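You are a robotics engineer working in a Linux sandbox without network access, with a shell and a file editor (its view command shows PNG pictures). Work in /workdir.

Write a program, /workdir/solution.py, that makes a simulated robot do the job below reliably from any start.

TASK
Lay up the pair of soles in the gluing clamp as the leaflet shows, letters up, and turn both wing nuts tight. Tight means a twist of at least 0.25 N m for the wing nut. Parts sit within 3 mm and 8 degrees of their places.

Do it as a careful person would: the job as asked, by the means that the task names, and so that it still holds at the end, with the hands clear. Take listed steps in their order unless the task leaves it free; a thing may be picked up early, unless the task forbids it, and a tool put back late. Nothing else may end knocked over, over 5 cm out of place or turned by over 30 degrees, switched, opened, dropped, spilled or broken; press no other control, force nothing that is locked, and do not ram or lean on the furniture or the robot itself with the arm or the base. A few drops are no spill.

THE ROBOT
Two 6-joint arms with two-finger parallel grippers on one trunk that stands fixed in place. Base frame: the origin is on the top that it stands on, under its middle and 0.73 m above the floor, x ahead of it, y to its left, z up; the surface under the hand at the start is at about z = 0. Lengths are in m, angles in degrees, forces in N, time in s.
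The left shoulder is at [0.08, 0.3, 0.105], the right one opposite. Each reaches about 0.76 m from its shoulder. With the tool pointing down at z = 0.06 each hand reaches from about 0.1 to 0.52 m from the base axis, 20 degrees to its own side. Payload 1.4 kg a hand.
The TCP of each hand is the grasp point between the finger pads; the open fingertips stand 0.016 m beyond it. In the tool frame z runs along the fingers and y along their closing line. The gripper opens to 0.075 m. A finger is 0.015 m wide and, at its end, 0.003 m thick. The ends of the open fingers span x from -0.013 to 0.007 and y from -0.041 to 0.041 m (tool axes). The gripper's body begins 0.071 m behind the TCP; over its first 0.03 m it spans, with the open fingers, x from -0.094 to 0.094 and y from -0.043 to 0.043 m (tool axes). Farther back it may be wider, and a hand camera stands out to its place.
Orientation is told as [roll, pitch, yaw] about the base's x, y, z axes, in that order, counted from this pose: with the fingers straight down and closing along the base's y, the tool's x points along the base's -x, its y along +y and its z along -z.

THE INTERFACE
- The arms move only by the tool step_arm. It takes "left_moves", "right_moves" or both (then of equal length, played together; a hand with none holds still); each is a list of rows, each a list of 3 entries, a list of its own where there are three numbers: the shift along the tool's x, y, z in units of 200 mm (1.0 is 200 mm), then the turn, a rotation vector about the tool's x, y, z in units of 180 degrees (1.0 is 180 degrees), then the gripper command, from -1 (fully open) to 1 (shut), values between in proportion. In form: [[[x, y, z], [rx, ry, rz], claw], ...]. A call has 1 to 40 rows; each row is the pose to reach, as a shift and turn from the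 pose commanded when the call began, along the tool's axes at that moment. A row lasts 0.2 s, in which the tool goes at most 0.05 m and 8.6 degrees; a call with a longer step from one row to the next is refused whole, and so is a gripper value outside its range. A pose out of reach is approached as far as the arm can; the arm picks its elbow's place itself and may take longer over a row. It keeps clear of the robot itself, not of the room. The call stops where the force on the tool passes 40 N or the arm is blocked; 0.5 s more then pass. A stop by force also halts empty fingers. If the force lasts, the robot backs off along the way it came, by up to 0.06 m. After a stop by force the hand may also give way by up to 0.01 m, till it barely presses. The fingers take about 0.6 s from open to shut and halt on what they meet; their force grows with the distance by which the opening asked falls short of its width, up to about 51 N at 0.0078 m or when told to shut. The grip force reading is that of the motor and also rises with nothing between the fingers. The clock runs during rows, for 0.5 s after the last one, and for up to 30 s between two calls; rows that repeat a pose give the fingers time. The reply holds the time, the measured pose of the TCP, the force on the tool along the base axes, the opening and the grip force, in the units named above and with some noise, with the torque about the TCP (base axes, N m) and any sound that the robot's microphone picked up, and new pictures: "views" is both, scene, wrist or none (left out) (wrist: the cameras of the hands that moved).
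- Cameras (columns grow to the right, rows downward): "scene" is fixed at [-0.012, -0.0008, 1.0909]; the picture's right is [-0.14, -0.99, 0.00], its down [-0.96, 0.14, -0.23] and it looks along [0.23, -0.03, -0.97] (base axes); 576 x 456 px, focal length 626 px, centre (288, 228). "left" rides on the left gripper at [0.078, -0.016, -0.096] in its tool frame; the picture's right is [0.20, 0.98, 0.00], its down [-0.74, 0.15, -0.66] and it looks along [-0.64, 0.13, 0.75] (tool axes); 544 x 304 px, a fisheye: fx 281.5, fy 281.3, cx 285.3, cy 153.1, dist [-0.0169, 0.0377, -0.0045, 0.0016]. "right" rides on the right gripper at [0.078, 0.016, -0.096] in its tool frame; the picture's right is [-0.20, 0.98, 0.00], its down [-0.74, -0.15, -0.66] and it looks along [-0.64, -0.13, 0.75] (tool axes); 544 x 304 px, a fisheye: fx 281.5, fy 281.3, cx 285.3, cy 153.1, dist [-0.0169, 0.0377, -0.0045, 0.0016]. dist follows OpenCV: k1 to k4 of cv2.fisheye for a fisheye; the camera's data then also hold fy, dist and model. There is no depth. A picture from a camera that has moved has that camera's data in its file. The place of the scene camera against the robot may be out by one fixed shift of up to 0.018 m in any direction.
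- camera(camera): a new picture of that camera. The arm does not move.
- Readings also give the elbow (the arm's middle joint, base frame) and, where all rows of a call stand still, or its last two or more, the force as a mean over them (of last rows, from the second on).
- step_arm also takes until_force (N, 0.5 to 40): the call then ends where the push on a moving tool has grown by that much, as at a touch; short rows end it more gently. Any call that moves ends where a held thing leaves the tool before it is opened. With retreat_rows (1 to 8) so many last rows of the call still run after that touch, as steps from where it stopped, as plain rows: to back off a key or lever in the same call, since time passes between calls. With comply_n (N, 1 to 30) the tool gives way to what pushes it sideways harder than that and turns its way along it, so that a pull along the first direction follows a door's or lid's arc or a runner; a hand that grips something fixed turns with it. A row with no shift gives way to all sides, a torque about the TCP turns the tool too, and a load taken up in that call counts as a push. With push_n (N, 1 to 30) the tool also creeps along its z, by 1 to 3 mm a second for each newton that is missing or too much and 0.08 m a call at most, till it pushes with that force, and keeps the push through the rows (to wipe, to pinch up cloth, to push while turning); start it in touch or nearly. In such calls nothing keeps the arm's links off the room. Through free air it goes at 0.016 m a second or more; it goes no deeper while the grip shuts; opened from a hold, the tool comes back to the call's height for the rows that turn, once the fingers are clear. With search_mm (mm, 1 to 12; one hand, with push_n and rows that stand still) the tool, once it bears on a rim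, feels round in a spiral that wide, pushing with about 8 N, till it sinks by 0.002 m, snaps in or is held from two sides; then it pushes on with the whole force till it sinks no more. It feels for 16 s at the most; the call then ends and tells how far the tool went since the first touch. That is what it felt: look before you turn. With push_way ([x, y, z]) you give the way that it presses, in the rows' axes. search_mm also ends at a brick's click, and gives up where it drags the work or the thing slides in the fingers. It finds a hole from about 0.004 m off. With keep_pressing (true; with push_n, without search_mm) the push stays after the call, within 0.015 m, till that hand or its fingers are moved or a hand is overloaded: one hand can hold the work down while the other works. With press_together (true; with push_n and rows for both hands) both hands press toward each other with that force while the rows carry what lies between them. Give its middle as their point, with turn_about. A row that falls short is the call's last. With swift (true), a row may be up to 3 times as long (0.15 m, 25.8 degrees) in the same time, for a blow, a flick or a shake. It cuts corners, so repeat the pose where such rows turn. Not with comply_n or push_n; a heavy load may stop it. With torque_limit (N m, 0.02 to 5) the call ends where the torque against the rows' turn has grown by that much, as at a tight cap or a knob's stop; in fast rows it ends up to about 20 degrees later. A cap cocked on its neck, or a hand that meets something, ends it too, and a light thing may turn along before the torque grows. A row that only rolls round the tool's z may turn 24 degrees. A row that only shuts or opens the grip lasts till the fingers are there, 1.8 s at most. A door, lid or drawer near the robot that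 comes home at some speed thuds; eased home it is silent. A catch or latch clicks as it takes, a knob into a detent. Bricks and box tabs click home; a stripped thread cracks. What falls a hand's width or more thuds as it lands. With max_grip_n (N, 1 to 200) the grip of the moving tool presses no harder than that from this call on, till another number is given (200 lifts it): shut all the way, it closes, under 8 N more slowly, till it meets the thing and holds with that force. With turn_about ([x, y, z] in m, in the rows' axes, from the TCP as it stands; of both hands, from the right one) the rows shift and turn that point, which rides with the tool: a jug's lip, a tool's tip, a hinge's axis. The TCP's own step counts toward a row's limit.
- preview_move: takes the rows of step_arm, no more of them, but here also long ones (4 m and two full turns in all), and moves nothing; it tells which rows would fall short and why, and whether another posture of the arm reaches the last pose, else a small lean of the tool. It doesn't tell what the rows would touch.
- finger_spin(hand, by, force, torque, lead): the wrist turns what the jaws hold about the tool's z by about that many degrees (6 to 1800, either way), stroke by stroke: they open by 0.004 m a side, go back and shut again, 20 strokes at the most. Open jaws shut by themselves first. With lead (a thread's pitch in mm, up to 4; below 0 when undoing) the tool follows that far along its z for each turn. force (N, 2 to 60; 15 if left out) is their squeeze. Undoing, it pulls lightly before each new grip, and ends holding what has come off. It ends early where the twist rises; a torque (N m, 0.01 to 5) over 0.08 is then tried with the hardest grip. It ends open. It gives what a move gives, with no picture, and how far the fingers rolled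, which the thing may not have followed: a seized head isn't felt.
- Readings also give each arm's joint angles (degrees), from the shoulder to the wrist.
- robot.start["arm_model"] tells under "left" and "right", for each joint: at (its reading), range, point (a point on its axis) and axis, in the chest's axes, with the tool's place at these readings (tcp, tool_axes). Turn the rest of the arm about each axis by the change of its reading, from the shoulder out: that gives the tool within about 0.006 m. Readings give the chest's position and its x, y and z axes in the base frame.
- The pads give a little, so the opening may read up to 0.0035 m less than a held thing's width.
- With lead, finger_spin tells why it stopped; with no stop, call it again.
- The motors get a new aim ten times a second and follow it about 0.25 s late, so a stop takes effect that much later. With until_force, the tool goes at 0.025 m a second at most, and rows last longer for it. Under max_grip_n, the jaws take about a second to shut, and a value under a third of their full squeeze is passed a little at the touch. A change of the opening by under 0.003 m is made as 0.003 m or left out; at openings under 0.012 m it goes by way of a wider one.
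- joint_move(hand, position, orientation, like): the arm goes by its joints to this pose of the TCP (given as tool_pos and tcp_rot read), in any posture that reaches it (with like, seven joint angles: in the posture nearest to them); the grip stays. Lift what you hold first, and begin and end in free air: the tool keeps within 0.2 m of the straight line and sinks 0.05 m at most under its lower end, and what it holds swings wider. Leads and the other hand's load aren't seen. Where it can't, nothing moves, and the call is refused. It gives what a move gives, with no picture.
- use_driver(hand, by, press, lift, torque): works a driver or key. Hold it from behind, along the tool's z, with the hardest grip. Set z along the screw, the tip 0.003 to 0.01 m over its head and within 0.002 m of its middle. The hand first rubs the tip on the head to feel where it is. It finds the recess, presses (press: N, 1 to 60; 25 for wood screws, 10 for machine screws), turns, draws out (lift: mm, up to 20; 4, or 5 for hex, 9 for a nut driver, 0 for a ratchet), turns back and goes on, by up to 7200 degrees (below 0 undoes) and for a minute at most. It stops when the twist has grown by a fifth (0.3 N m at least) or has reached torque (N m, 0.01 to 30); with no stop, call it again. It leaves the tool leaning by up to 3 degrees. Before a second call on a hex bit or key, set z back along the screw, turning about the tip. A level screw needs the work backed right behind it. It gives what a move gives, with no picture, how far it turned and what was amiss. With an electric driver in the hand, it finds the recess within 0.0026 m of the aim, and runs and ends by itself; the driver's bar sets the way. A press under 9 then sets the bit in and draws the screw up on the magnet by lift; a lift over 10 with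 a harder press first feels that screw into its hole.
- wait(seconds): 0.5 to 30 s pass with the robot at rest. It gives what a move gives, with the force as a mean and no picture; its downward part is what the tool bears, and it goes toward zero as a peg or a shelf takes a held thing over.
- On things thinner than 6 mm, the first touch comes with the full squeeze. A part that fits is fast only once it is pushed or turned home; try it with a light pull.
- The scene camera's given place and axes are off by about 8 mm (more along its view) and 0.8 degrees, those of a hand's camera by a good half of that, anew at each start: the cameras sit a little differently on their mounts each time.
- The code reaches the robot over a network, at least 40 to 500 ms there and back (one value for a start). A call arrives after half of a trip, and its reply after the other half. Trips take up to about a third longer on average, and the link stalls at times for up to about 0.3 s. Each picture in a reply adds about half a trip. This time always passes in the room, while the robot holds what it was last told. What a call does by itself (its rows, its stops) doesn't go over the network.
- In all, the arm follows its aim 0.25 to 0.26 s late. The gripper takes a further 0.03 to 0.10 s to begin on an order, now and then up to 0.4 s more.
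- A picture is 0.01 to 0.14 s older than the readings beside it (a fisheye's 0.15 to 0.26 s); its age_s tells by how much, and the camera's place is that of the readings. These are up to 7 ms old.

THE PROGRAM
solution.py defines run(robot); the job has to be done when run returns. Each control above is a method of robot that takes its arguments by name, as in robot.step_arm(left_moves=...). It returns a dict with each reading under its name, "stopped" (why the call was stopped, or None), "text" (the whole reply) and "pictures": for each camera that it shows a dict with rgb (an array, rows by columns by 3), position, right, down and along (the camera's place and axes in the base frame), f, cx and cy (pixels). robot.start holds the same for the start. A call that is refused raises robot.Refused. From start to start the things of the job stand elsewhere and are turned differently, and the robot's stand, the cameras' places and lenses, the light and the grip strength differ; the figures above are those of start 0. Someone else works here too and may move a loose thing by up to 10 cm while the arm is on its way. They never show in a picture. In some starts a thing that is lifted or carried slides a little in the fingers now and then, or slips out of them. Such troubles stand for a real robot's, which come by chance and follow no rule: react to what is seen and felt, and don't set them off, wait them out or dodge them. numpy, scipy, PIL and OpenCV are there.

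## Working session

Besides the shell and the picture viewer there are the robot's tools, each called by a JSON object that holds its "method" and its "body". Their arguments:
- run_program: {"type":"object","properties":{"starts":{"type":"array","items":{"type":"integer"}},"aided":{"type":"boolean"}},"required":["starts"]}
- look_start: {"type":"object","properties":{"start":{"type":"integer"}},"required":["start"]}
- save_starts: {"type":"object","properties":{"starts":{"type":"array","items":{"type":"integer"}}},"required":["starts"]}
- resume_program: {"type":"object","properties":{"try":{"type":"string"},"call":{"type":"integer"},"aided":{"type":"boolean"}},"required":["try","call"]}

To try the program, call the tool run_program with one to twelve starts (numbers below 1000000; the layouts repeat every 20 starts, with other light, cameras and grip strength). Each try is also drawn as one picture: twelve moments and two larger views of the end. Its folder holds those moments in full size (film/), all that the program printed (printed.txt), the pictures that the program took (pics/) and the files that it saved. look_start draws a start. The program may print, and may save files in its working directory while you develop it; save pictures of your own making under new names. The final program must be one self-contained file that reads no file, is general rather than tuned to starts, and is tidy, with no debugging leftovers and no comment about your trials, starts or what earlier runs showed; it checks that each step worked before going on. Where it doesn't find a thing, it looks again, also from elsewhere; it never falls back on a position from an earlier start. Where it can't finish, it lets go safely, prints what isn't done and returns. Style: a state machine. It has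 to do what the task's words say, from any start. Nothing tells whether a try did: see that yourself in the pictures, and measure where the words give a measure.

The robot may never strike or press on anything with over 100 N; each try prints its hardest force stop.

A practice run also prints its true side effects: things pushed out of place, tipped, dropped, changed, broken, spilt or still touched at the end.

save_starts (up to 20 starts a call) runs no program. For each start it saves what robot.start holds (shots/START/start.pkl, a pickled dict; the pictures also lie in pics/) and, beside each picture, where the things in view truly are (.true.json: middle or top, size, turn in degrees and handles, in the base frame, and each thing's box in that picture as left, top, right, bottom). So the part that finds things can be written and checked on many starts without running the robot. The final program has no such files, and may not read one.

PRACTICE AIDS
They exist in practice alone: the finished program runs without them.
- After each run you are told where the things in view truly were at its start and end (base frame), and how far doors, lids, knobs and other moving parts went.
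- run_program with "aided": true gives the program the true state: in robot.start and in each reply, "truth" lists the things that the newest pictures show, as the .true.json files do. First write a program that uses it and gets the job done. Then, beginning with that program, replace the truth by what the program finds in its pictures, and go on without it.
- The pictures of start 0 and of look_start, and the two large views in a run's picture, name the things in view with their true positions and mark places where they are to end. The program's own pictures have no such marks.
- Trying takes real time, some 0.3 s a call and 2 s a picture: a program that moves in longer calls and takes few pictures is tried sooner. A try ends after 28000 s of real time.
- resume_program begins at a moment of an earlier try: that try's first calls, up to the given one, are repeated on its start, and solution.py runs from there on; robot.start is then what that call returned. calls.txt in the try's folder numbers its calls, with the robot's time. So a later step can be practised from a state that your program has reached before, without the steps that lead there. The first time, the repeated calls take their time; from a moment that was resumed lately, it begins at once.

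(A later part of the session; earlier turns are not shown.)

```bash
cd /workdir; cat dev/tfall.py; cat dev/xp.py; cat dev/rp.py
```

```text
from rp import *
import time,sys
from PIL import Image
def refind(name,cs,seeds=3,show=True,index=None):
    r=Run(name);j=r.job;views=[]
    for c in cs:
        v=r.view(c,k=0);v.fix(j.board);views.append(v)
    part=[p for p in j.parts if p.local is None][0] if index is None else j.parts[index]
    sup=Finder.support
    def support(s,b,par,pose,lean):
        q=sup(s,b,par,pose,lean);print('     cand',fmt(pose),'q%.2f'%q,fmt(b.pose));return q
    if show: Finder.support=support
    for seed in range(seeds):
        part.local=None;j.filter.random=np.random.default_rng(seed);t=time.time()
        ok=j.find(views,[part],8);print(part.name,ok and fmt(part.pose),'%.0fs'%(time.time()-t))
    Finder.support=sup
    if ok:
        ims=[]
        for v in views:
            e=body_edges(v,[part],j.filter.solids([part]))
            if len(e.points): e.match(3);o,w=e.nearest(np.zeros(len(e.points)),1);e.fits=(w>0)&(abs(o)<1)
            ims.append(draw(v,[e] if len(e.points) else [],1.5))
        Image.fromarray(np.hstack([np.vstack(ims[0::2]),np.vstack(ims[1::2])])).save('/workdir/tmp/a.png')
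    return r,views,part
if __name__=='__main__': refind(sys.argv[1],list(map(int,sys.argv[2].split(','))))
import os; os.environ['OMP_NUM_THREADS']=os.environ['OPENBLAS_NUM_THREADS']='1'
import sys; sys.path.insert(0,'/workdir/dev')
from truth import *
cv2.setNumThreads(1)
import sol,time,traceback,glob
class Stream:
    def __init__(s,name): s.name,s.n,s.f=name,0,None
    def append(s,x):
        s.f=s.f or open(s.name,'wb');pickle.dump(x,s.f);s.f.flush();s.n+=1
    def extend(s,xs): [s.append(x) for x in xs]
    def __len__(s): return s.n
def unstream(name):
    out=[]
    with open(name,'rb') as f:
        try:
            while 1: out.append(pickle.load(f))
        except (EOFError,pickle.UnpicklingError): pass
    return out[0] if len(out)==1 and isinstance(out[0],list) else out
LOG=Stream('log.pkl');FITS=Stream('fits.pkl');CLOCK=[0]
TR=[]
def tprint(*a):
    if not TR: TR.append(open('trace.txt','w'))
    print('[%d]'%(len(LOG)-1),*a,flush=True,file=TR[0])
def _note(*a):
    a=[('%.2f'%x if isinstance(x,float) else x) for x in a]
    tprint('##',*a)
    if a[0]!='Step:' and a[0][0].isupper(): print('[%d]'%(len(LOG)-1),*a)
sol.note=_note
class Rec:
    def __init__(s,r): s.r=r; s.start=r.start; s.Refused=r.Refused
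    def __getattr__(s,n):
        def f(**k):
            t=time.time();o=getattr(s.r,n)(**k);o['wall']=(t,time.time());LOG.append((n,k,o));CLOCK[0]=o.get('clock',CLOCK[0])
            if o.get('stopped'): tprint('STOP',o['stopped'])
            elif 'out of reach' in o['text'] or 'would meet' in o['text']: tprint('TEXT',o['text'].split('\n')[-1])
            if 'sound' in o: tprint('SOUND',o['sound'])
            return o
        return f
def snapshot(job):
    F=job.filter
    return dict(errors=[h.errors.copy() for h in job.hands],joints=[h.joints.copy() for h in job.hands],width=[h.width for h in job.hands],gain=[h.gain for h in job.hands],cov=F.covariance.astype(np.float32),
      bodies=[(None if b.parent is None else 'bed' if b.parent is job.bed else b.parent.name,None if b.local is None else b.local.copy()) for b in F.bodies],
      seats=[None if s.part is None else job.parts.index(s.part) for s in job.seats],reading=[h.reading.copy() for h in job.hands],claw=[h.claw for h in job.hands])
def restore(j,snap):
    F=j.filter
    for i,(h,e,q,w,g) in enumerate(zip(j.hands,snap['errors'],snap['joints'],snap['width'],snap['gain'])):
        h.errors,h.joints,h.width,h.gain,h.held=e.copy(),q,w,g,None
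        if 'reading' in snap: h.reading,h.claw=snap['reading'][i],snap['claw'][i];h.aim=h.reading
    par={None:None,'bed':j.bed,'board':j.board,'left':j.hands[0],'right':j.hands[1]}
    for b,(p,l) in zip(F.bodies,snap['bodies']):
        b.parent,b.local=par[p],l;b.prisms=build(b.kind,b.side)
        if b.parent in j.hands:
            b.parent.held=b
            if b.kind in FOAM: b.prisms=build(b.kind,b.side,min(1,b.parent.width/.051))
    F.covariance=snap['cov'].astype(float);F.covariance+=1e-12*np.eye(F.size)
    for st,i in zip(j.seats,snap['seats']): st.part=None if i is None else j.parts[i]
    if j.board.local is not None: F.furniture=furniture(j.board)
STEPS={}
def instrument(job):
    F=job.filter;obs=F.observe
    def observe(view,bodies,needed=.5):
        snap=snapshot(job);b=bodies[0];p0=b.pose;c0=view.camera;view.edges=None
        q=obs(view,bodies,needed);d=between(inverse(c0)@p0,inverse(view.camera)@b.pose)
        if view.anchor is not None or getattr(job,'now','')=='survey':
            if q>.55 and view.anchor is not None and job.now!='survey': tprint('   cand',b.name,'q%.2f'%q,fmt(b.pose))
            return q
        FITS.append(dict(call=len(LOG)-1,hand=view.hand.name,bodies=[F.bodies.index(x) for x in bodies],q=q,before=snap,after=snapshot(job)))
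        t='%s q%.2f n%d d%.1fmm %.1fdeg'%(b.name,q,0 if view.edges is None else len(view.edges.points),length(d[:3])*1e3,length(d[3:]))
        if b is not job.bed:
            if job.seat and b.parent is not None and job.bed.known and length((job.bed.pose@job.seat.pose-b.pose)[:2,3])<.03: t+=' seat'+fmt(inverse(job.bed.pose@job.seat.pose)@b.pose)
            else: t+=' '+fmt(b.pose)
        tprint(' fit',t);return q
    F.observe=observe
    def run(state=None):
        state=state or job.survey;t0=time.time()
        job.leg=job.leg or Leg(job.hands[0],None,None)
        while state is not None:
            name=job.now=state.__name__
            if name=='choose': STEPS[len(LOG)-1]=snapshot(job);tprint('t=%.0f wall %.0f'%(CLOCK[0],time.time()-t0))
            if name=='regrip': h=job.leg.hand;tprint('## stroke',job.strokes,'%.0f z %.1f'%(job.turned,(h.pose-job.place@job.first)[2,3]*1e3),h.torque,h.force)
            state=state()
            if name=='choose' and job.seat: tprint('## Step:',job.seat.name)
            if name=='tighten': h=job.leg.hand;tprint('## tighten',job.strokes,'%.0f'%job.turned,h.torque,h.force)
            if name=='survey' and job.bed.known: tprint('survey: bed',fmt(job.bed.pose),'board',fmt(job.board.pose),*['\n     %s %s'%(p.name,fmt(p.pose) if p.known else 'LOST') for p in job.parts if p not in job.laid])
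            if name=='plan' and job.leg and state.__name__ in('approach','carry'):
                l=job.leg;tprint('leg',l.hand.name,'final' if l.final else 'relay','grasp',fmt(l.grasp.pose@DOWN),'to',fmt(l.target))
            elif name=='grip': tprint('grip width %.1f'%(job.leg.hand.width*1e3),'inhand',job.part.parent in job.hands and fmt(inverse(job.part.local)@DOWN))
            elif (name,state and state.__name__) not in(('approach','grip'),('choose','plan'),('carry','insert'),('carry','set_down'),('insert','check'),('run_down','regrip'),('regrip','run_down'),('check','choose')): tprint(name,'->',state and state.__name__)
        tprint('wall %.0fs'%(time.time()-t0),'clock',CLOCK[0],'cpu %.0f'%time.process_time())
    job.run=run
def save(): pickle.dump(STEPS,open('steps.pkl','wb'))
def aided_survey(job,truth):
    B=bodies_of(truth);free=list(job.filter.bodies);F=job.filter
    for b,p in B:
        m=[x for x in free if (x.kind,x.side)==(b.kind,b.side)][0];free.remove(m)
        F.put(m,None,p,doubt(1,.2,.05,.5) if m in(job.bed,job.board) else doubt(3,.3,.2,2))
    F.furniture=furniture(job.board)
    for h in job.hands:
        for x,y,yaw,pitch in ((.39,.30,0,-8),(.24,.32,0,0),(.24,.14,-20,0),(.38,.14,-20,-15),(.26,.10,-90,0))+(((.24,.48,10,0),(.38,.46,10,-12)) if h.side<0 else ()):
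            T=tool_at((x,y*h.side,.135),yaw*h.side,pitch)
            job.go(h,job.hover(h,T,0));v=job.look(h);F.observe_fingers(v)
    return job.choose
class Dummy:
    def __init__(s,start): s.start=start
def main(robot,patch=None,resume=None):
    r=Rec(robot);state=None
    if resume:
        d=glob.glob('/workdir/runs/%s*'%resume[0])[0];start=unstream(d+'/log.pkl')[0][2]
        job=Job(Dummy(start));job.rig.robot=r;restore(job,pickle.load(open(d+'/steps.pkl','rb'))[resume[1]])
        LOG.append(('start',{},start));LOG.extend([('old',{},{})]*resume[1]);state=job.choose
    else: LOG.append(('start',{},r.start));job=Job(r)
    instrument(job)
    try:
        if patch: patch(job,r)
        job.run(state)
    except Exception: traceback.print_exc()
    finally: save()

def mid(robot,name,call,body):
    """resume in the middle of a step, from the snapshot of the fit at that call"""
    r=Rec(robot);d=glob.glob('/workdir/runs/%s*'%name)[0];L=unstream(d+'/log.pkl');start=L[0][2]
    job=Job(Dummy(start));job.rig.robot=r;restore(job,[f for f in unstream(d+'/fits.pkl') if f['call']==call][-1]['after'])
    LOG.append(('start',{},start));LOG.extend([('old',{},{})]*call);del L
    instrument(job);job.now='mid'
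    job.seat=next((s for s in job.seats if s.part is None),None)
    try: body(job,r)
    except Exception: traceback.print_exc()
    finally: save()

def drops(prob,kinds=None,near=.15,again=0.):
    """practice only: let parts fall during a carry, to have fallen parts to recover"""
    def patch(job,r):
        rng=np.random.default_rng(int(r.start['pictures']['left']['rgb'].sum()));done=set();real=Rec.__getattr__(r,'step_arm')
        def step_arm(**k):
            hand=job.leg.hand;key=hand.name+'_moves'
            if job.now=='carry' and hand.held is not None and key in k and len(k[key])>=7 and job.seat not in done and (kinds is None or job.part.kind in kinds):
                rows=k[key];P=np.array([(hand.pose@nudged(np.eye(4),np.r_[np.array(x[0])*.2,np.array(x[1])*180])@job.part.local)[:3,3] for x in rows])
                ok=[i for i in range(2,len(rows)-1) if length((P[i-1]-job.bed.pose[:3,3])[:2])<near]
                if ok:
                    if rng.random()>=again: done.add(job.seat)
                    if rng.random()<prob:
                        i=int(rng.choice(ok));w=min(1,max(-1,1-2*(hand.width+.012)/.075))
                        rows=[[a,b,w if n>=i else c] for n,(a,b,c) in enumerate(rows[:i+2])]
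                        real(**{**k,key:rows});o=real(**{key:[[[0,0,0],[0,0,0],1]]*2})
                        tprint('DROP',job.part.name,'at bed',np.round(carry(inverse(job.bed.pose),P[i-1])*1e3))
                        o=dict(o);o['stopped']='the held thing left the tool';return o
            return real(**k)
        r.step_arm=step_arm
    return patch

def after_drop(pose,index=None,hand=1,searches=0,steps=1):
    """body for mid(): look for the fallen part round a place and go on for some steps"""
    def body(job,r):
        part=[p for p in job.parts if p.local is None][0] if index is None else job.parts[index]
        job.filter.put(part,job.board,pose,doubt(5,5,5,5));job.choose();job.part=part;job.leg=Leg(job.hands[hand],None,None);job.searches=searches
        real=job.choose;n=[0]
        def choose():
            n[0]+=1
            return job.finish if n[0]>=steps else real()
        job.choose=choose;job.run(job.search)
    return body

def fresh(robot,count,steps=1,patch=None):
    """resume a run without logs: the first `count` seats are filled; survey anew and go on for some steps"""
    r=Rec(robot);start=dict(robot.start)
    start['pictures']={n:robot.camera(camera=n)['pictures'][n] for n in ('left','right')}
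    LOG.append(('start',{},start));job=Job(Dummy(start));job.rig.robot=r
    for seat,part in zip(job.seats[:count],job.parts):
        seat.part,part.parent,part.local=part,job.bed,seat.pose;job.filter.forget(part,doubt(1,.4,.3,1))
    instrument(job);real=job.choose;n=[0]
    def choose():
        n[0]+=1
        return job.finish if n[0]>steps else real()
    job.choose=choose
    try:
        if patch: patch(job,r)
        job.run()
    except Exception: traceback.print_exc()
    finally: save()
from truth import *
from replay import crop,wire,sheet
import glob
from xp import restore,unstream
class Dummy:
    def __init__(s,start): s.start=start
class Run:
    def __init__(s,name):
        s.dir=glob.glob('/workdir/runs/%s*'%name)[0]
        s.L=unstream(s.dir+'/log.pkl');s.FITS=unstream(s.dir+'/fits.pkl')
        s.job=Job(Dummy(s.L[0][2]))
    def restore(s,snap): restore(s.job,snap)
    def view(s,call,when='after',k=-1):
        f=[f for f in s.FITS if f['call']==call][k];s.restore(f[when]);s.f=f
        h=s.job.hands[f['hand']=='right'];return View(h,s.L[call][2]['pictures'][h.name])
    def calls(s): return sorted({f['call'] for f in s.FITS})
def topview(v,frame,z,lo,hi,res=.0004,gain=1.5):
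    xs=np.arange(hi[0],lo[0],-res);ys=np.arange(hi[1],lo[1],-res);G=np.stack([*np.meshgrid(xs,ys,indexing='ij'),np.full((len(xs),len(ys)),z)],-1)
    im=pick_up(v.image,v.project(v.camera,carry(frame,G)))
    im=np.clip(im*gain,0,255).astype(np.uint8)
    for x in np.arange(np.ceil(lo[0]*100),hi[0]*100): 
        r=int((hi[0]-x/100)/res);cv2.line(im,(0,r),(6,r),(255,255,0));cv2.putText(im,'%d'%(x*10),(8,r+3),0,.3,(255,255,0))
    for y in np.arange(np.ceil(lo[1]*100),hi[1]*100):
        c=int((hi[1]-y/100)/res);cv2.line(im,(c,0),(c,6),(255,255,0))
        if y%2==0: cv2.putText(im,'%d'%(y*10),(c-10,16),0,.3,(255,255,0))
    return im
def overlay(r,call,scale=2):
    v=r.view(call);es=[]
    for f in [f for f in r.FITS if f['call']==call]:
        B=[r.job.filter.bodies[i] for i in f['bodies']]
        if any(b.local is None for b in B): continue
        e=body_edges(v,B,r.job.filter.solids(B))
        if len(e.points)==0: continue
        e.match(3);o,w=e.nearest(np.zeros(len(e.points)),1);e.fits=(w>0)&(abs(o)<1);es.append(e)
    return draw(v,es,scale)
def calls(r,a,b):
    for i in range(a,min(b+1,len(r.L))):
        n,k,o=r.L[i]
        if n=='step_arm':
            h='right' if 'right_moves' in k else 'left';m=k[h+'_moves']
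            print(i,h[0],len(m),np.round(np.array(m[-1][0])*200,1),np.round(np.array(m[-1][1])*180,1),'%.2f'%m[-1][2],{a:b for a,b in k.items() if 'moves' not in a and a!='push_way'},'p',np.array(o[h+'_tool_pos'])*1000,'F',o[h+'_contact_force'],'T',o[h+'_torque'],'w',o[h+'_width'],o[h+'_grip_force'],o['stopped'] or '')
        else: print(i,n)
```

```bash
cd /workdir; sed -n 1,140p src/a_shapes.py
```

```text
"""Lay up a pair of soles in the gluing clamp and tighten both wing nuts.

The hand cameras see everything. Known shapes of the parts are matched to the
pictures, and one Kalman filter keeps the parts' poses together with the
errors of the arms and of the camera mounts. A state machine takes the parts
in the leaflet's order and checks each step before it goes on.
Lengths are in metres and angles in degrees.
"""
import itertools

import cv2
import numpy as np
from scipy.interpolate import CubicSpline
from scipy.ndimage import gaussian_filter1d
from scipy.spatial.transform import Rotation

MM = 1e-3
RAD = np.pi / 180


# ---------------------------------------------------------------- frames

def turn(axis, degrees):
    """A 4 x 4 turn about axis 0, 1 or 2."""
    i, j = (axis + 1) % 3, (axis + 2) % 3
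    pose = np.eye(4)
    pose[i, i] = pose[j, j] = np.cos(degrees * RAD)
    pose[j, i] = np.sin(degrees * RAD)
    pose[i, j] = -pose[j, i]
    return pose


def shift(x=0.0, y=0.0, z=0.0):
    pose = np.eye(4)
    pose[:3, 3] = x, y, z
    return pose


def flat(x, y, z, yaw):
    return shift(x, y, z) @ turn(2, yaw)


def above(pose, height):
    return shift(z=height) @ pose


def inverse(pose):
    back = np.eye(4)
    back[:3, :3] = pose[:3, :3].T
    back[:3, 3] = -pose[:3, :3].T @ pose[:3, 3]
    return back


def carry(pose, points):
    return np.asarray(points) @ pose[:3, :3].T + pose[:3, 3]


def carry_all(poses, points):
    """The same points in each of many frames."""
    return points @ poses[:, :3, :3].transpose(0, 2, 1) + poses[:, None, :3, 3]


def nudged(pose, step):
    """The pose shifted by step[:3] and turned about its origin by step[3:]."""
    moved = shift(*(pose[:3, 3] + step[:3]))
    moved[:3, :3] = cv2.Rodrigues(np.asarray(step[3:], float) * RAD)[0] @ pose[:3, :3]
    return moved


def between(start, end):
    """The step with which nudged() takes start to end."""
    spin = Rotation.from_matrix(end[:3, :3] @ start[:3, :3].T).as_rotvec(degrees=True)
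    return np.r_[end[:3, 3] - start[:3, 3], spin]


def heading(pose):
    return np.arctan2(pose[1, 0], pose[0, 0]) / RAD


def tilt(pose):
    return np.arccos(np.clip(pose[2, 2], -1, 1)) / RAD


def wrap(degrees, period=360):
    return (degrees + period / 2) % period - period / 2


def dot(first, second):
    return np.einsum("...i,...i->...", first, second)


def length(vectors):
    return np.sqrt(dot(vectors, vectors))


def unit(vectors):
    return vectors / (length(vectors)[..., None] + 1e-12)


def twists(axes, point):
    """World twists of shifts along the axes and of turns about them at a point."""
    columns = np.zeros((6, 6))
    columns[:3, :3] = axes
    columns[:3, 3:] = np.cross(point, axes.T).T * RAD
    columns[3:, 3:] = axes * RAD
    return columns


# ---------------------------------------------------------------- shapes

# Colour of an upward face and how much its brightness varies.
COLOURS = {
    "mat": ((33, 60, 62), 0.18), "table": ((100, 78, 50), 0.22),
    "steel": ((90, 94, 93), 0.2), "metal": ((85, 87, 85), 0.7),
    "black": ((36, 36, 36), 0.22), "white": ((140, 140, 134), 0.18),
    "pink": ((130, 62, 86), 0.18), "wood": ((118, 90, 53), 0.18),
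    "red": ((105, 40, 35), 0.18), "paper": ((130, 130, 125), 0.6),
    "zinc": ((82, 85, 84), 0.35), "mirror": ((38, 58, 60), 0.3),
}

TABLE_Z, BOARD_Z, BATTEN_Z = 0.0, 10 * MM, 17 * MM
BOARD_SIZE = np.array([330, 880]) * MM
PLATE, PIN_TOP, STUD_TOP = 8 * MM, 47 * MM, 78 * MM
STUD_X, SOLE_Y, GROOVE_DEPTH = 42 * MM, 51.8 * MM, 3 * MM
THICKNESS = {"outsole": 8 * MM, "midsole": 10 * MM, "footbed": 8 * MM, "pad": 17 * MM,
             "bar": 10 * MM, "washer": 8 * MM, "nut": 11 * MM}
FOAM = ("midsole", "footbed")
GLUED = ("outsole", *FOAM)
SOLES = (*GLUED, "pad")
PINS = np.array([(77, 19.5), (61, 78), (-77, 33.5), (-77, 73.5)]) * MM
LEFT_SOLE = np.array([
    (82.9, -16.1), (82.5, -7.3), (79.3, 1.1), (74.5, 8.6), (68.7, 15.4), (61.9, 21.2),
    (54.2, 25.8), (46.0, 29.3), (37.4, 31.6), (28.6, 33.0), (19.6, 33.3), (10.7, 32.9),
    (1.8, 31.9), (-7.0, 30.6), (-15.9, 29.3), (-24.8, 28.3), (-33.6, 27.3), (-42.6, 26.7),
    (-51.5, 26.4), (-60.4, 25.3), (-68.9, 22.6), (-76.0, 17.3), (-80.8, 9.8), (-82.5, 1.1),
    (-80.4, -7.6), (-75.1, -14.7), (-67.5, -19.4), (-58.9, -21.5), (-50.0, -21.7), (-41.0, -21.0),
    (-32.2, -19.8), (-23.3, -18.9), (-14.4, -18.7), (-5.5, -19.7), (3.2, -21.7), (11.8, -24.3),
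    (20.3, -27.1), (28.8, -29.8), (37.5, -31.9), (46.3, -33.0), (55.3, -33.4), (64.2, -32.6),
    (72.7, -29.9), (79.5, -24.3),
]) * MM
```

```bash
cd /workdir; sed -n 140,310p src/a_shapes.py
```

```text
]) * MM
WING = np.array([(7, 1), (16, 4), (24, 12), (24.5, 19), (21, 23), (15, 22.5), (7, 10)]) * MM
HUB_RADIUS, HUB_TOP, LEAD_IN = 8.5 * MM, THICKNESS["nut"], 5.2 * MM
BATTEN_X = np.array([-99, -3]) * MM
BATTEN_Y = np.array([-371, -273, -175, 175, 273, 371]) * MM


def sole_outline(side, count=64):
    """Anticlockwise outline with the toe toward +x; side is 1 for left, -1 for right."""
    ring = np.vstack([LEFT_SOLE, LEFT_SOLE[:1]])
    run = np.r_[0, np.cumsum(length(np.diff(ring, axis=0)))]
    points = CubicSpline(run, ring, bc_type="periodic")(np.arange(count) * run[-1] / count)
    return (points * [1, side])[::side]


def circle(radius, middle=(0, 0), count=20):
    angles = np.arange(count) * 2 * np.pi / count
    return np.c_[np.cos(angles), np.sin(angles)] * radius / np.cos(np.pi / count) + middle


def oblong(size, corner=0.5 * MM):
    angles = np.linspace(0, 90, 5 if corner > MM else 2)
    arcs = [np.c_[np.cos((angles + 90 * k) * RAD), np.sin((angles + 90 * k) * RAD)] * corner
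            + (np.divide(size, 2) - corner) * signs
            for k, signs in enumerate([(1, 1), (-1, 1), (-1, -1), (1, -1)])]
    return np.vstack(arcs)


def slab(ring, low, high):
    """The part of an outline between two values of x."""
    kept = []
    for a, b in zip(ring, np.roll(ring, -1, axis=0)):
        if low <= a[0] <= high:
            kept.append(a)
        kept += [a + (b - a) * (x - a[0]) / (b[0] - a[0]) for x in (low, high)
                 if (a[0] - x) * (b[0] - x) < 0]
    return np.array(kept)


def spread(ring, step):
    """Points about `step` apart on a closed outline, with their directions."""
    sides = np.roll(ring, -1, axis=0) - ring
    counts = np.round(length(sides) / step).astype(int)
    counts[(counts == 0) & (length(sides) > 1.2 * MM)] = 1
    points = [a + side * (k + 0.5) / n for a, side, n in zip(ring, sides, counts) for k in range(n)]
    return np.array(points), np.repeat(unit(sides), counts, axis=0)


class Prism:
    """An outline, with holes running clockwise, drawn out along z."""

    def __init__(self, rings, low, high, colour, place=None, step=5 * MM):
        self.rings, self.low, self.high, self.colour = rings, low, high, colour
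        self.place = np.eye(4) if place is None else place
        self.corners = np.vstack(rings)
        self.sides = np.vstack([np.roll(r, -1, axis=0) - r for r in rings])
        self.before = np.vstack([r - np.roll(r, 1, axis=0) for r in rings])
        self.points, self.ways = map(np.vstack, zip(*(spread(r, step) for r in rings)))
        self.box = np.array([[*self.corners.min(0), low], [*self.corners.max(0), high]])

    def edges(self, eye):
        """Points and directions of the edges that may show from the eye."""
        def facing(points, ways):
            return ways[:, 1] * (eye[0] - points[:, 0]) > ways[:, 0] * (eye[1] - points[:, 1])

        walls = facing(self.points, self.ways)
        points, ways = [], []
        faces = [(self.high, walls | (eye[2] > self.high)), (self.low, walls | (eye[2] < self.low))]
        for z, shown in faces[:1 + (self.high - self.low > MM)]:
            points.append(np.c_[self.points[shown], np.full(shown.sum(), z)])
            ways.append(np.c_[self.ways[shown], np.zeros(shown.sum())])
        rims = self.corners[facing(self.corners, self.sides) != facing(self.corners, self.before)]
        for z in np.arange(self.low + 3 * MM, self.high - 2 * MM, 4 * MM):
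            points.append(np.c_[rims, np.full(len(rims), z)])
            ways.append(np.tile([0, 0, 1.0], (len(rims), 1)))
        return np.vstack(points), np.vstack(ways)

    def hit(self, eye, rays):
        """Indices of the rays that meet the prism, their range, and whether on a wall."""
        low, high = (self.box - eye)[..., None] / np.where(np.abs(rays) < 1e-9, 1e-9, rays).T.copy()
        enter, leave = np.minimum(low, high), np.maximum(low, high)
        near = np.flatnonzero(np.maximum(enter.max(0), 0) < leave.min(0))
        if not len(near):
            return near, np.zeros(0), np.zeros(0, bool)
        rays, enter, leave = rays[near], enter[2, near, None], leave[2, near, None]
        offset = self.corners - eye[:2]
        cross = rays[:, :1] * self.sides[:, 1] - rays[:, 1:2] * self.sides[:, 0] + 1e-15
        share = (offset[:, 0] * rays[:, 1:2] - offset[:, 1] * rays[:, :1]) / cross
        reach = (offset[:, 0] * self.sides[:, 1] - offset[:, 1] * self.sides[:, 0]) / cross
        reach = np.where((share >= 0) & (share < 1), reach, np.inf)
        on_face = (reach < enter).sum(1) % 2 == 1
        walls = np.where((reach >= np.maximum(enter, 0)) & (reach < leave), reach, np.inf)
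        return near, np.where(on_face, enter[:, 0], walls.min(1, initial=np.inf)), ~on_face

    def samples(self, step):
        """Points on both faces, about `step` apart."""
        rim = spread(self.rings[0], step)[0] if len(self.rings[0]) < 20 else self.rings[0]
        inner = np.vstack([rim.mean(0) + scale * (rim - rim.mean(0)) for scale in (1, 0.75, 0.45)])
        return np.vstack([np.c_[inner, np.full(len(inner), self.low)], np.c_[rim, np.full(len(rim), self.high)]])


def build(kind, side, squash=1.0):
    """The prisms of a thing, whose origin is the middle of its underside; foam narrows in a grip."""
    if kind == "board":
        return [Prism([oblong(BOARD_SIZE - 10 * MM)], BOARD_Z - 0.01 * MM, BOARD_Z, "mat", step=12 * MM),
                Prism([oblong(BOARD_SIZE)], 0, BOARD_Z - 0.01 * MM, "table", step=1)] + [
            Prism([oblong((8 * MM, 44 * MM)) + (x, y)], BOARD_Z, BATTEN_Z, "wood")
            for x in BATTEN_X for y in BATTEN_Y]
    if kind == "bed":
        pins = [Prism([circle(3 * MM, pin * [1, y], 12)], PLATE, PIN_TOP - 3 * MM, "metal")
                for pin in PINS for y in (1, -1)]
        studs = [Prism([circle(4 * MM, (x, 0), 16)], PLATE, STUD_TOP - 0.5 * MM, "metal")
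                 for x in (STUD_X, -STUD_X)]
        return [Prism([oblong((0.2, 0.2), 8 * MM)], 0, PLATE, "steel", step=4 * MM)] + pins + studs
    if kind == "nut":
        hub = Prism([circle(HUB_RADIUS), circle(4 * MM, count=12)[::-1]], 0, HUB_TOP, "zinc", step=2 * MM)
        return [hub] + [Prism([WING], -1.7 * MM, 1.7 * MM, "zinc", place=turn(2, yaw) @ turn(0, 90),
                              step=2 * MM) for yaw in (0, 180)]
    high = THICKNESS[kind]
    hole = circle(4.5 * MM, count=16)[::-1]
    if kind == "washer":
        return [Prism([circle(11 * MM, count=32), hole], 0, high, "white", step=2 * MM)]
    if kind == "bar":
        return [Prism([oblong((169.4 * MM, 19.9 * MM)), hole], 0, high, "red", step=3 * MM)]
    ring = sole_outline(side) * [1, squash]
    if kind == "pad":
        inner, outer = STUD_X - 10.5 * MM, STUD_X + 10.5 * MM
        return [Prism([ring], 0, high - GROOVE_DEPTH, "wood")] + [
            Prism([slab(ring, *span)], high - GROOVE_DEPTH, high, "wood")
            for span in ((-1, -outer), (-inner, inner), (outer, 1))]
    return [Prism([ring], 0, high, {"outsole": "black", "midsole": "white", "footbed": "pink"}[kind])]


def resting(kind, fallen):
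    """The ways in which a thing may lie; after a fall it may also lean on something or stand on its edge."""
    lying = shift(z=HUB_RADIUS) @ turn(0, 90) @ shift(z=-HUB_TOP)
    ways = [np.eye(4)] + [lying @ turn(2, roll) for roll in (0, -14, 14) if kind == "nut"]
    rolls = range(-120, 121, 30) if kind in SOLES else (30, 60, 90)
    return np.array(ways + [turn(0, roll) for roll in rolls if fallen])


class Body:
    """A thing with a pose in the frame of its parent: the room, the bed or a hand."""

    def __init__(self, name, kind, side=0):
        self.name, self.kind, self.side = name, kind, side
        self.prisms = build(kind, side)
        self.points = np.vstack([carry(prism.place, prism.samples(6 * MM)) for prism in self.prisms])
        self.long = np.ptp(self.points) > 0.1
        self.parent = self.local = self.slot = None

    @property
    def known(self):
        return self.local is not None and (self.parent is None or self.parent.known)

    @property
    def pose(self):
        return self.local if self.parent is None else self.parent.pose @ self.local

    def motion(self, size):
        """The body's world twist for each entry of the filter's state."""
        columns = np.zeros((6, size)) if self.parent is None else self.parent.motion(size)
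        axes = np.eye(3) if self.parent is None else self.parent.pose[:3, :3]
        columns[:, self.slot] = twists(axes, self.pose[:3, 3])
        return columns

    def solids(self, pose=None):
        pose = self.pose if pose is None else pose
        return [(prism, pose @ prism.place) for prism in self.prisms]
```

```bash
cd /workdir; cat src/c_vision.py
```

```text
# ---------------------------------------------------------------- pictures

class View:
    """One picture of a hand camera, with the readings that go with it."""

    def __init__(self, hand, picture):
        self.hand, self.joints, self.width = hand, hand.joints, hand.width
        self.focal = np.array([picture["f"], picture["fy"]])
        self.centre = np.array([picture["cx"], picture["cy"]])
        self.bend = np.r_[picture["dist"][::-1], 1]
        self.raw = cv2.GaussianBlur(picture["rgb"].astype(np.float32), (0, 0), 0.6)
        self.size = np.array(self.raw.shape[1::-1])
        self.anchor = self.local = self.edges = None
        self.shows_clamp = False
        if hand.gain is None:
            self.balance()

    def balance(self):
        """Take the camera's brightness and colour cast from the teal mat."""
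        red, green, blue = self.raw.transpose(2, 0, 1)
        teal = (green > 1.4 * red) & (blue > 1.3 * red) & (green > 20)
        if teal.sum() > 10000:
            self.hand.gain = np.float32(np.median(self.raw[teal], axis=0) / COLOURS["mat"][0])

    @property
    def image(self):
        return self.raw if self.hand.gain is None else self.raw / self.hand.gain

    @property
    def camera(self):
        return self.hand.camera_at(self.joints) if self.anchor is None else self.anchor.pose @ self.local

    def motion(self, size):
        return self.hand.camera_motion(size) if self.anchor is None else self.anchor.motion(size)

    def fix(self, anchor):
        """Tie the camera's present pose to a body, for use after the hand has moved on."""
        self.anchor, self.local = anchor, inverse(anchor.pose) @ self.camera

    def project(self, camera, points):
        local = (points - camera[:3, 3]) @ camera[:3, :3]
        across = length(local[..., :2]) + 1e-12
        angle = np.arctan2(across, local[..., 2])
        radius = angle * np.polyval(self.bend, np.minimum(angle ** 2, 2.2))
        return local[..., :2] * (radius / across)[..., None] * self.focal + self.centre

    def rays(self, camera, pixels):
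        plane = (pixels - self.centre) / self.focal
        radius = angle = length(plane) + 1e-12
        for _ in range(5):
            angle = radius / np.polyval(self.bend, angle ** 2)
        return np.c_[plane * (np.sin(angle) / radius)[:, None], np.cos(angle)] @ camera[:3, :3].T

    def fingers(self):
        """The rims of both fingers in the tool frame."""
        return [(FINGER + [0, self.width / 2, 0]) * [1, y, 1] for y in (1, -1)]

    def clear(self, margin=4):
        """A mask of the pixels that the gripper leaves free."""
        camera = nudged(self.hand.mount, self.hand.errors[MOUNT])
        hidden = np.zeros(self.size[::-1], np.uint8)
        for rim in self.fingers():
            for piece in (rim[corners] for corners in FINGER_PIECES):
                chords = np.vstack([np.linspace(a, b, 6) for a, b in itertools.combinations(piece, 2)])
                cv2.fillConvexPoly(hidden, cv2.convexHull(np.int32(np.round(self.project(camera, chords)))), 1)
        hidden[int(0.85 * self.size[1]):] = 1
        hidden = cv2.dilate(hidden, cv2.getStructuringElement(cv2.MORPH_ELLIPSE, (2 * margin + 1,) * 2))
        return np.pad(1 - hidden[3:-3, 3:-3], 3).astype(np.float32)


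def pick_up(image, pixels):
    """The image's values at sub-pixel places; nought outside it."""
    places = np.float32(pixels).reshape(len(pixels), -1, 2)
    values = cv2.remap(image, places, None, cv2.INTER_LINEAR)
    return values.reshape(pixels.shape[:-1] + image.shape[2:])


def misfit(pixels, colour, variation):
    """Squared distance of pixels from a colour that may be lit or shaded."""
    scale = np.maximum(dot(pixels, colour) / dot(colour, colour), 0.02)
    tint = length(pixels - scale[..., None] * colour) / (2.5 + 0.06 * length(pixels))
    light = np.log(scale) / variation
    return tint ** 2 + np.where(light < 0, 0.6 * light, light) ** 2


def cast(solids, eye, rays):
    """For each ray: the first solid that it meets (-1 for the table), whether on a wall, and the range."""
    ranges = np.where(rays[:, 2] < -0.05, (TABLE_Z - eye[2]) / np.minimum(rays[:, 2], -0.05), 9.0)
    found, walls = np.full(len(rays), -1), np.zeros(len(rays), bool)
    for index, (prism, pose) in enumerate(solids):
        near, reach, wall = prism.hit(carry(inverse(pose), eye), rays @ pose[:3, :3])
        first = reach < ranges[near]
        near = near[first]
        ranges[near], found[near], walls[near] = reach[first], index, wall[first]
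    return found, walls, ranges


def face_colours(solids):
    """Colour and variation of the faces (even rows) and walls (odd rows); the table comes last."""
    looks = []
    for prism, pose in solids:
        colour, variation = COLOURS[prism.colour]
        if prism.colour == "zinc":
            looks += [COLOURS["zinc"], COLOURS["mirror"]][::1 if abs(pose[2, 2]) > 0.7 else -1]
        elif abs(pose[2, 2]) < 0.9:
            looks += [(np.multiply(colour, 0.75), variation + 0.15)] * 2
        else:
            looks += [(colour, variation), (np.multiply(colour, 0.6), variation + 0.15)]
    colours, variation = zip(*looks, COLOURS["table"], COLOURS["table"])
    return np.array(colours, float), np.array(variation)


class Edges:
    """Model edges that show in a view, and how well the picture fits across each of them."""

    STEP = 0.5

    def __init__(self, view, camera, points, ways):
        self.view, self.camera, self.points = view, camera, points
        self.pixels = view.project(camera, points)
        self.along = unit(view.project(camera, points + 1e-4 * ways) - self.pixels)
        self.across = self.along[:, ::-1] * [1, -1]
        self.owner = np.zeros(len(points), int)
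        self.line = np.zeros(len(points), bool)

    def keep(self, mask):
        for name, value in vars(self).items():
            if name not in ("view", "camera"):
                setattr(self, name, value[mask])

    def gradient(self):
        """Pixels that each edge moves across itself for a world twist of its point."""
        slope = np.stack([((self.view.project(self.camera, self.points + 1e-5 * axis) - self.pixels)
                           * self.across).sum(1) for axis in np.eye(3)], axis=1) / 1e-5
        return np.c_[slope, np.cross(self.points, slope)]

    def profiles(self, reach):
        offsets = np.arange(-reach - 2.5, reach + 2.6, self.STEP)
        middle = self.pixels[:, None] + offsets[:, None] * self.across[:, None]
        image = self.view.image
        return sum(pick_up(image, middle + k * self.along[:, None]) for k in (-1.5, 0, 1.5)) / 3

    def match(self, reach):
        """Score each offset within reach (pixels) and mark the peaks."""
        def at(pixels):
            first = int(round((pixels + 2.5) / self.STEP))
            return profile[:, first:first + count]

        profile, count = self.profiles(reach), int(round(2 * reach / self.STEP)) + 1
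        self.offsets = np.linspace(-reach, reach, count)
        strength = ((at(1) + at(1.5) - at(-1) - at(-1.5)) * self.contrast[:, None]).sum(2) / 2
        for side, colour, variation in zip((-2.5, 2.5), self.colours.transpose(1, 0, 2), self.variation.T):
            fit = np.exp(-misfit(at(side), colour[:, None], variation[:, None]) / 12)
            likeness = fit if side < 0 else (0.35 + 0.65 * likeness) * (0.35 + 0.65 * fit)
        before, middle, after = (at(k)[self.line].mean(2) for k in (-2.5, 0, 2.5))
        strength[self.line] = (middle - (before + after) / 2) / 22
        likeness[self.line] *= np.abs(before - after) < 22 * strength[self.line]
        curve = np.pad(strength, ((0, 0), (1, 1)), constant_values=9)
        left, right = curve[:, :-2] - strength, curve[:, 2:] - strength
        self.score = np.clip(strength / 0.6, 0, 1) * likeness
        self.score *= (left < 0) & (right <= 0) & (self.score > 0.22)
        self.peaks = self.offsets + self.STEP * np.clip((left - right) / (2 * (left + right) - 1e-9), -1, 1)

    def nearest(self, guess, sigma):
        """The likeliest peak near each guessed offset, and its weight."""
        weights = self.score / (1 + ((self.peaks - guess[:, None]) / sigma) ** 2) ** 2
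        rows, best = np.arange(len(guess)), weights.argmax(1)
        return self.peaks[rows, best], weights[rows, best]


def body_edges(view, bodies, others):
    """The clean edges of the bodies: unhidden, and between two faces that look different."""
    camera = view.camera
    eye = camera[:3, 3]
    solids, parts = [], []
    for owner, body in enumerate(bodies):
        first = len(solids)
        for prism, pose in body.solids():
            points, ways = prism.edges(carry(inverse(pose), eye))
            parts.append((carry(pose, points), ways @ pose[:3, :3].T, [(owner, len(solids), 0)] * len(points)))
            solids.append((prism, pose))
        for side in (1, -1) if body.kind == "bed" else ():
            points, ways = spread(sole_outline(side) + [0, side * SOLE_Y], 5 * MM)
            pose = solids[first][1]
            parts.append((carry(pose, np.c_[points, np.full(len(points), PLATE)]), ways @ pose[:3, :2].T,
                          [(owner, first, 1)] * len(points)))
    solids += others
    edges = Edges(view, camera, np.vstack([p[0] for p in parts]), np.vstack([p[1] for p in parts]))
    edges.owner, edges.solid, line = np.array([tag for p in parts for tag in p[2]]).T
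    edges.line = line > 0
    edges.keep((pick_up(view.clear(), edges.pixels) > 0.99) & (length(edges.points - eye) < 0.45))

    probes = edges.pixels[:, None] + np.array([-2.4, -0.7, 0.7, 2.4])[:, None] * edges.across[:, None]
    found, walls, ranges = (a.reshape(-1, 4) for a in cast(solids, eye, view.rays(camera, probes.reshape(-1, 2))))
    faces = 2 * found + walls
    colours, variation = face_colours(solids)
    edges.colours, edges.variation = colours[faces[:, 1:3]], variation[faces[:, 1:3]]
    own = (found[:, 1:3] == edges.solid[:, None]) & (ranges[:, 1:3] > length(edges.points - eye)[:, None] - 8 * MM)
    clean = (faces[:, 0] == faces[:, 1]) & (faces[:, 2] == faces[:, 3]) & own.any(1)

    shades = edges.colours * edges.variation[..., None]
    noise = 2.5 + 0.03 * length(edges.colours).sum(1)
    scatter = np.einsum("nsi,nsj->nij", shades, shades) + noise[:, None, None] ** 2 * np.eye(3)
    step = edges.colours[:, 1] - edges.colours[:, 0]
    way = np.linalg.solve(scatter, step[..., None])[..., 0]
    distinct = (way * step).sum(1)
    edges.contrast = way / (distinct[:, None] + 1e-9)
    edges.keep(clean & np.where(edges.line, own.all(1), distinct > 1.2))
    return edges


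def finger_edges(view):
    """The outlines of the open fingers, dark against whatever lies behind them."""
    pose, points, ways = view.hand.pose, [], []
    for rim, sense in zip(view.fingers(), (1, -1)):
        for corner, count in ((0, 14), (1, 3), (2, 1), (3, 7), (4, 12)):
            points.append(np.linspace(rim[corner], rim[corner + 1], count + 2)[1:-1])
            ways.append(np.tile(sense * unit(rim[corner + 1] - rim[corner]), (count, 1)))
    edges = Edges(view, view.camera, carry(pose, np.vstack(points)), np.vstack(ways) @ pose[:3, :3].T)
    count = len(edges.points)
    edges.colours = np.tile(np.array([COLOURS["black"][0], COLOURS["steel"][0]], float), (count, 1, 1))
    edges.variation = np.tile([0.5, 2.0], (count, 1))
    edges.contrast = np.full((count, 3), 1 / 90)
    return edges


# ---------------------------------------------------------------- the filter

def doubt(across, up, lean, yaw):
    """Standard deviations of a pose, from millimetres and degrees."""
    return np.array([across * MM, across * MM, up * MM, lean, lean, yaw])


class Filter:
    """Errors of both hands and poses of all bodies, with their joint covariance."""

    def __init__(self, hands, bodies):
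        self.hands, self.bodies, self.size = hands, bodies, 0
        for member, size in [(hand, len(HAND_SIGMA)) for hand in hands] + [(body, 6) for body in bodies]:
            member.slot = slice(self.size, self.size + size)
            self.size += size
        self.covariance = np.zeros((self.size, self.size))
        self.random = np.random.default_rng(0)
        self.furniture = []
        for hand in hands:
            self.forget(hand, HAND_SIGMA)

    def forget(self, member, sigmas):
        self.covariance[member.slot] = self.covariance[:, member.slot] = 0
        self.loosen(member, sigmas)

    def loosen(self, member, sigmas):
        self.covariance[member.slot, member.slot] += np.diag(np.square(sigmas))

    def put(self, body, parent, pose, sigmas):
        """Believe that a body has this world pose and rides with the parent."""
        body.parent = parent
        body.local = pose if parent is None else inverse(parent.pose) @ pose
        self.forget(body, sigmas)

    def travelled(self, hand, degrees):
        """What is known of a joint's play fades as the joint moves."""
        play = np.arange(self.size)[hand.slot][PLAY]
        kept = 0.9 * np.exp(-np.abs(degrees) / 15)
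        hand.errors[PLAY] *= kept
        self.covariance[play] *= kept[:, None]
        self.covariance[:, play] *= kept
        self.covariance[play, play] += (1 - kept ** 2) * PLAY_SIGMA ** 2

    def state(self):
        return ([hand.errors.copy() for hand in self.hands], [body.local for body in self.bodies],
                self.covariance.copy())

    def restore(self, state, change=None):
        change = np.zeros(self.size) if change is None else change
        for hand, errors in zip(self.hands, state[0]):
            hand.errors = errors + change[hand.slot]
        for body, local in zip(self.bodies, state[1]):
            body.local = None if local is None else nudged(local, change[body.slot])
        self.covariance = state[2].copy()

    def solids(self, without=()):
        return self.furniture + [solid for body in self.bodies if body.known and body not in without
                                 for solid in body.solids()]

    def suggest(self, view, body, pose, noise):
        """Take in that a view shows the body at this pose."""
        rows = np.linalg.solve(twists(np.eye(3), pose[:3, 3]), body.motion(self.size) - view.motion(self.size))
        gain = np.linalg.solve(rows @ self.covariance @ rows.T + noise, rows @ self.covariance).T
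        self.restore(self.state(), gain @ between(body.pose, pose))
        self.covariance -= gain @ rows @ self.covariance

    def observe(self, view, bodies, needed=0.5):
        """Fit the bodies to the newest view; the first of them leads the wide search.

        Returns the share of the edges that fit. Below `needed` nothing is changed.
        """
        return self.fit(view, bodies, lambda: body_edges(view, bodies, self.solids(bodies)), needed)

    def observe_fingers(self, view):
        return self.fit(view, [view.hand], lambda: finger_edges(view), 0.5)

    def fit(self, view, members, find_edges, needed):
        start, change, spreads = self.state(), np.zeros(self.size), self.covariance
        for stage in range(3):
            edges = find_edges()
            if len(edges.points) < 10:
                self.restore(start)
                return 0.0
            slope = edges.gradient()
            motions = np.array([m.motion(self.size) for m in members]) - view.motion(self.size)
            rows = np.einsum("ni,nij->nj", slope, motions[edges.owner])
            origin, reach = change, 3
            if stage == 0:
                reach = int(np.clip(3 * np.percentile(((rows @ spreads) * rows).sum(1), 80) ** 0.5 + 2, 4, 22))
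            edges.match(reach if stage != 1 else 4)
            if reach > 4:
                lead = motions[0] @ spreads @ motions[0].T + 1e-14 * np.eye(6)
                change = spreads @ motions[0].T @ np.linalg.solve(lead, self.search(edges, slope, lead))
            counts = np.bincount(edges.owner)[edges.owner]
            for sigma in (3, 2, 1.5, 1) if stage == 0 else (1.5, 1, 1):
                offsets, weights = edges.nearest(rows @ (change - origin), sigma)
                weighted = rows.T * weights / (0.4 ** 2 * (1 + counts / 30))
                gain = np.linalg.solve(np.eye(self.size) + spreads @ weighted @ rows, spreads)
                change = gain @ weighted @ (offsets + rows @ origin)
            self.restore(start, change)
        guess = rows @ (change - origin)
        offsets, weights = edges.nearest(guess, 1)
        edges.fits = (weights > 0) & (np.abs(offsets - guess) < 1)
        view.edges = edges
        if edges.fits.mean() < needed:
            self.restore(start)
        else:
            self.covariance = (gain + gain.T) / 2
        return edges.fits.mean()

    def search(self, edges, slope, covariance):
        """The likely twist that lays most edges on peaks, by shrinking random draws."""
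        best, root, rows = np.zeros(6), np.linalg.cholesky(covariance), np.arange(len(slope))[:, None]
        scale = 1.0
        for blur in (2.5, 2.0, 1.5, 1.0, 1.0):
            smooth = gaussian_filter1d(edges.score, blur / edges.STEP, axis=1, mode="constant") * blur
            smooth = np.pad(np.minimum(smooth, 0.25), ((0, 0), (1, 1)))
            draws = best[:, None] + scale * self.random.standard_normal((6, 2500 if scale == 1 else 700))
            draws[:, 0] = best
            cells = np.round((slope @ root @ draws - edges.offsets[0]) / edges.STEP).astype(int) + 1
            scores = smooth[rows, np.clip(cells, 0, smooth.shape[1] - 1)].mean(0) - 0.001 * (draws ** 2).sum(0)
            best, scale = draws[:, scores.argmax()], scale * 0.55
        return root @ best
```

```bash
cd /workdir; ls runs | tail -15; for s in 507 509 514; do echo == $s; grep -n "DROP" -A14 runs/039_start$s/trace.txt | tail -60 | cut -c1-170 | head -70; done
```

```text
036_start411
037_start411
038_start411
039_start500
039_start501
039_start502
039_start503
039_start506
039_start507
039_start508
039_start509
039_start513
039_start514
039_start516
039_start517
== 507
248:[337] DROP bar at bed [ 185. -105.   44.]
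249-[337] carry -> dropped
250-[337] ## The bar slipped out of the fingers
251-[339] dropped -> search
252-[342]  fit bed q1.00 n51 d0.4mm 0.1deg
253-[344]  fit bed q0.86 n335 d0.5mm 0.2deg
254-[344]    cand bar q0.75 (466.8 -219.3 9.3 | yaw 89.8 tilt 0.1)
255-[344]    cand bar q0.86 (467.1 -219.9 9.2 | yaw 89.8 tilt 0.1)
256-[344] search -> plan
257-[344] leg right final grasp (-0.0 0.0 18.0 | yaw 0.0 tilt 0.0) to (326.4 -115.0 58.2 | yaw 89.6 tilt 0.1)
258-[346]  fit bed q0.80 n377 d1.1mm 0.2deg
259-[346]  fit bar q0.91 n115 d0.2mm 0.2deg (467.1 -219.8 9.1 | yaw 89.9 tilt 0.3)
260-[348]  fit bed q0.70 n266 d0.8mm 0.1deg
261-[348]  fit bar q0.68 n120 d0.4mm 0.2deg (467.1 -219.5 8.9 | yaw 89.9 tilt 0.4)
262-[348]  fit bar q0.69 n117 d1.1mm 0.7deg (467.0 -219.0 8.4 | yaw 89.9 tilt 0.7)
--
339:[419] DROP washer at bed [ 36. -12.  88.]
340-[419] carry -> dropped
341-[419] ## The washer slipped out of the fingers
342-[421] dropped -> search
343-[424]  fit bed q0.76 n570 d1.5mm 0.2deg
344-[426]  fit bed q0.84 n530 d0.7mm 0.6deg
345-[428]  fit bed q0.82 n549 d1.5mm 0.2deg
346-[430]  fit bed q0.83 n463 d1.2mm 0.2deg
347-[430]    cand washer q0.60 (336.3 -257.5 3.2 | yaw -121.1 tilt 15.3)
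348-[430]    cand washer q0.55 (336.6 -258.9 15.6 | yaw -118.3 tilt 89.9)
349-[430]    cand washer q0.58 (330.4 -256.5 19.9 | yaw 85.8 tilt 39.3)
350-[430]    cand washer q0.69 (340.9 -255.6 4.7 | yaw 123.7 tilt 12.2)
351-[430]    cand washer q0.69 (335.1 -263.1 17.2 | yaw 141.8 tilt 48.4)
352-[430] search -> survey
353-[464] survey: bed (283.0 -114.6 10.3 | yaw 0.0 tilt 0.2) board (332.5 -114.5 -0.2 | yaw 0.0 tilt 0.2) 
== 509
390:[518] DROP nut at bed [-39. -19. 100.]
391-[518] carry -> dropped
392-[518] ## The nut slipped out of the fingers
393-[520] dropped -> search
394-[523]  fit bed q0.70 n532 d1.3mm 0.4deg
395-[525]  fit bed q0.65 n532 d0.9mm 0.3deg
396-[525]    cand nut q0.69 (267.2 -168.3 19.6 | yaw -19.2 tilt 92.4)
397-[527]  fit bed q0.83 n538 d0.8mm 0.5deg
398-[529]  fit bed q0.62 n593 d1.7mm 0.1deg
399-[529]    cand nut q0.61 (225.2 48.5 20.9 | yaw -128.5 tilt 88.1)
400-[529]    cand nut q0.82 (250.1 -90.6 29.7 | yaw -143.7 tilt 106.0)
401-[529]    cand nut q0.81 (238.2 -149.8 19.9 | yaw 34.8 tilt 89.0)
402-[529] search -> plan
403-[529] ## No way found to carry the nut
404-[529] plan -> survey
== 514
191:[256] DROP bar at bed [187. 104.  61.]
192-[256] carry -> dropped
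193-[256] ## The bar slipped out of the fingers
194-[258] dropped -> search
195-[261]  fit bed q0.95 n104 d2.8mm 0.3deg
196-[263]  fit bed q0.99 n82 d5.0mm 0.5deg
197-[263]    cand bar q0.69 (477.7 86.3 9.4 | yaw -89.5 tilt 0.1)
198-[263]    cand bar q0.78 (478.1 88.3 9.3 | yaw -89.9 tilt 0.1)
199-[263]    cand bar q0.61 (478.0 72.4 9.5 | yaw -90.0 tilt 0.1)
200-[263]    cand bar q0.72 (478.0 101.8 9.5 | yaw 90.0 tilt 0.1)
201-[263]    cand bar q0.60 (478.0 66.9 9.5 | yaw 90.0 tilt 0.1)
202-[263]    cand bar q0.71 (478.0 121.2 9.5 | yaw -90.0 tilt 0.1)
203-[263]    cand bar q0.66 (477.7 86.2 9.4 | yaw 90.5 tilt 0.1)
204-[263]    cand bar q0.78 (478.1 88.2 9.4 | yaw 90.0 tilt 0.1)
205-[263]    cand bar q0.63 (477.6 87.6 9.6 | yaw -89.5 tilt 0.1)
--
314:[339] DROP washer at bed [68. 43. 90.]
315-[339] carry -> dropped
316-[339] ## The washer slipped out of the fingers
317-[341] dropped -> search
318-[344]  fit bed q0.84 n548 d1.2mm 0.5deg
319-[346]  fit bed q0.76 n521 d1.5mm 0.2deg
320-[348]  fit bed q0.84 n689 d1.4mm 0.2deg
321-[350]  fit bed q0.84 n506 d1.4mm 0.2deg
322-[350]    cand washer q0.96 (358.9 29.9 59.9 | yaw -129.7 tilt 1.0)
323-[350]    cand washer q0.90 (359.1 29.5 60.0 | yaw -129.4 tilt 1.1)
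324-[350]    cand washer q0.98 (359.9 30.3 60.3 | yaw -129.8 tilt 1.3)
325-[350] search -> plan
326-[350] leg left final grasp (1.4 -2.4 18.8 | yaw 120.0 tilt 10.0) to (336.0 -17.3 68.4 | yaw 150.6 tilt 0.1)
327-[352]  fit bed q0.80 n394 d0.6mm 0.2deg
328-[352]  fit washer q0.92 n51 d1.0mm 0.2deg (360.7 29.8 60.1 | yaw -129.9 tilt 1.3)
--
353:[398] DROP washer at bed [75. 70. 90.]
354-[398] carry -> dropped
355-[398] ## The washer slipped out of the fingers
356-[400] dropped -> search
357-[403]  fit bed q0.77 n587 d1.4mm 0.1deg
358-[405]  fit bed q0.83 n525 d1.1mm 0.3deg
359-[407]  fit bed q0.85 n668 d1.9mm 0.1deg
360-[409]  fit bed q0.78 n532 d2.6mm 0.2deg
361-[409]    cand washer q0.69 (176.0 78.2 23.4 | yaw 90.8 tilt 89.4)
362-[409]    cand washer q0.76 (369.0 -73.8 51.2 | yaw 42.3 tilt 47.2)
363-[409]    cand washer q0.61 (178.0 120.2 29.9 | yaw 89.9 tilt 97.7)
364-[409]    cand washer q0.75 (229.6 -81.7 58.1 | yaw -14.7 tilt 51.8)
365-[409]    cand washer q1.00 (225.6 -87.0 52.1 | yaw -30.1 tilt 50.7)
366-[409]    cand washer q0.61 (233.9 -101.2 55.3 | yaw 2.9 tilt 43.7)
367-[409] search -> plan
```

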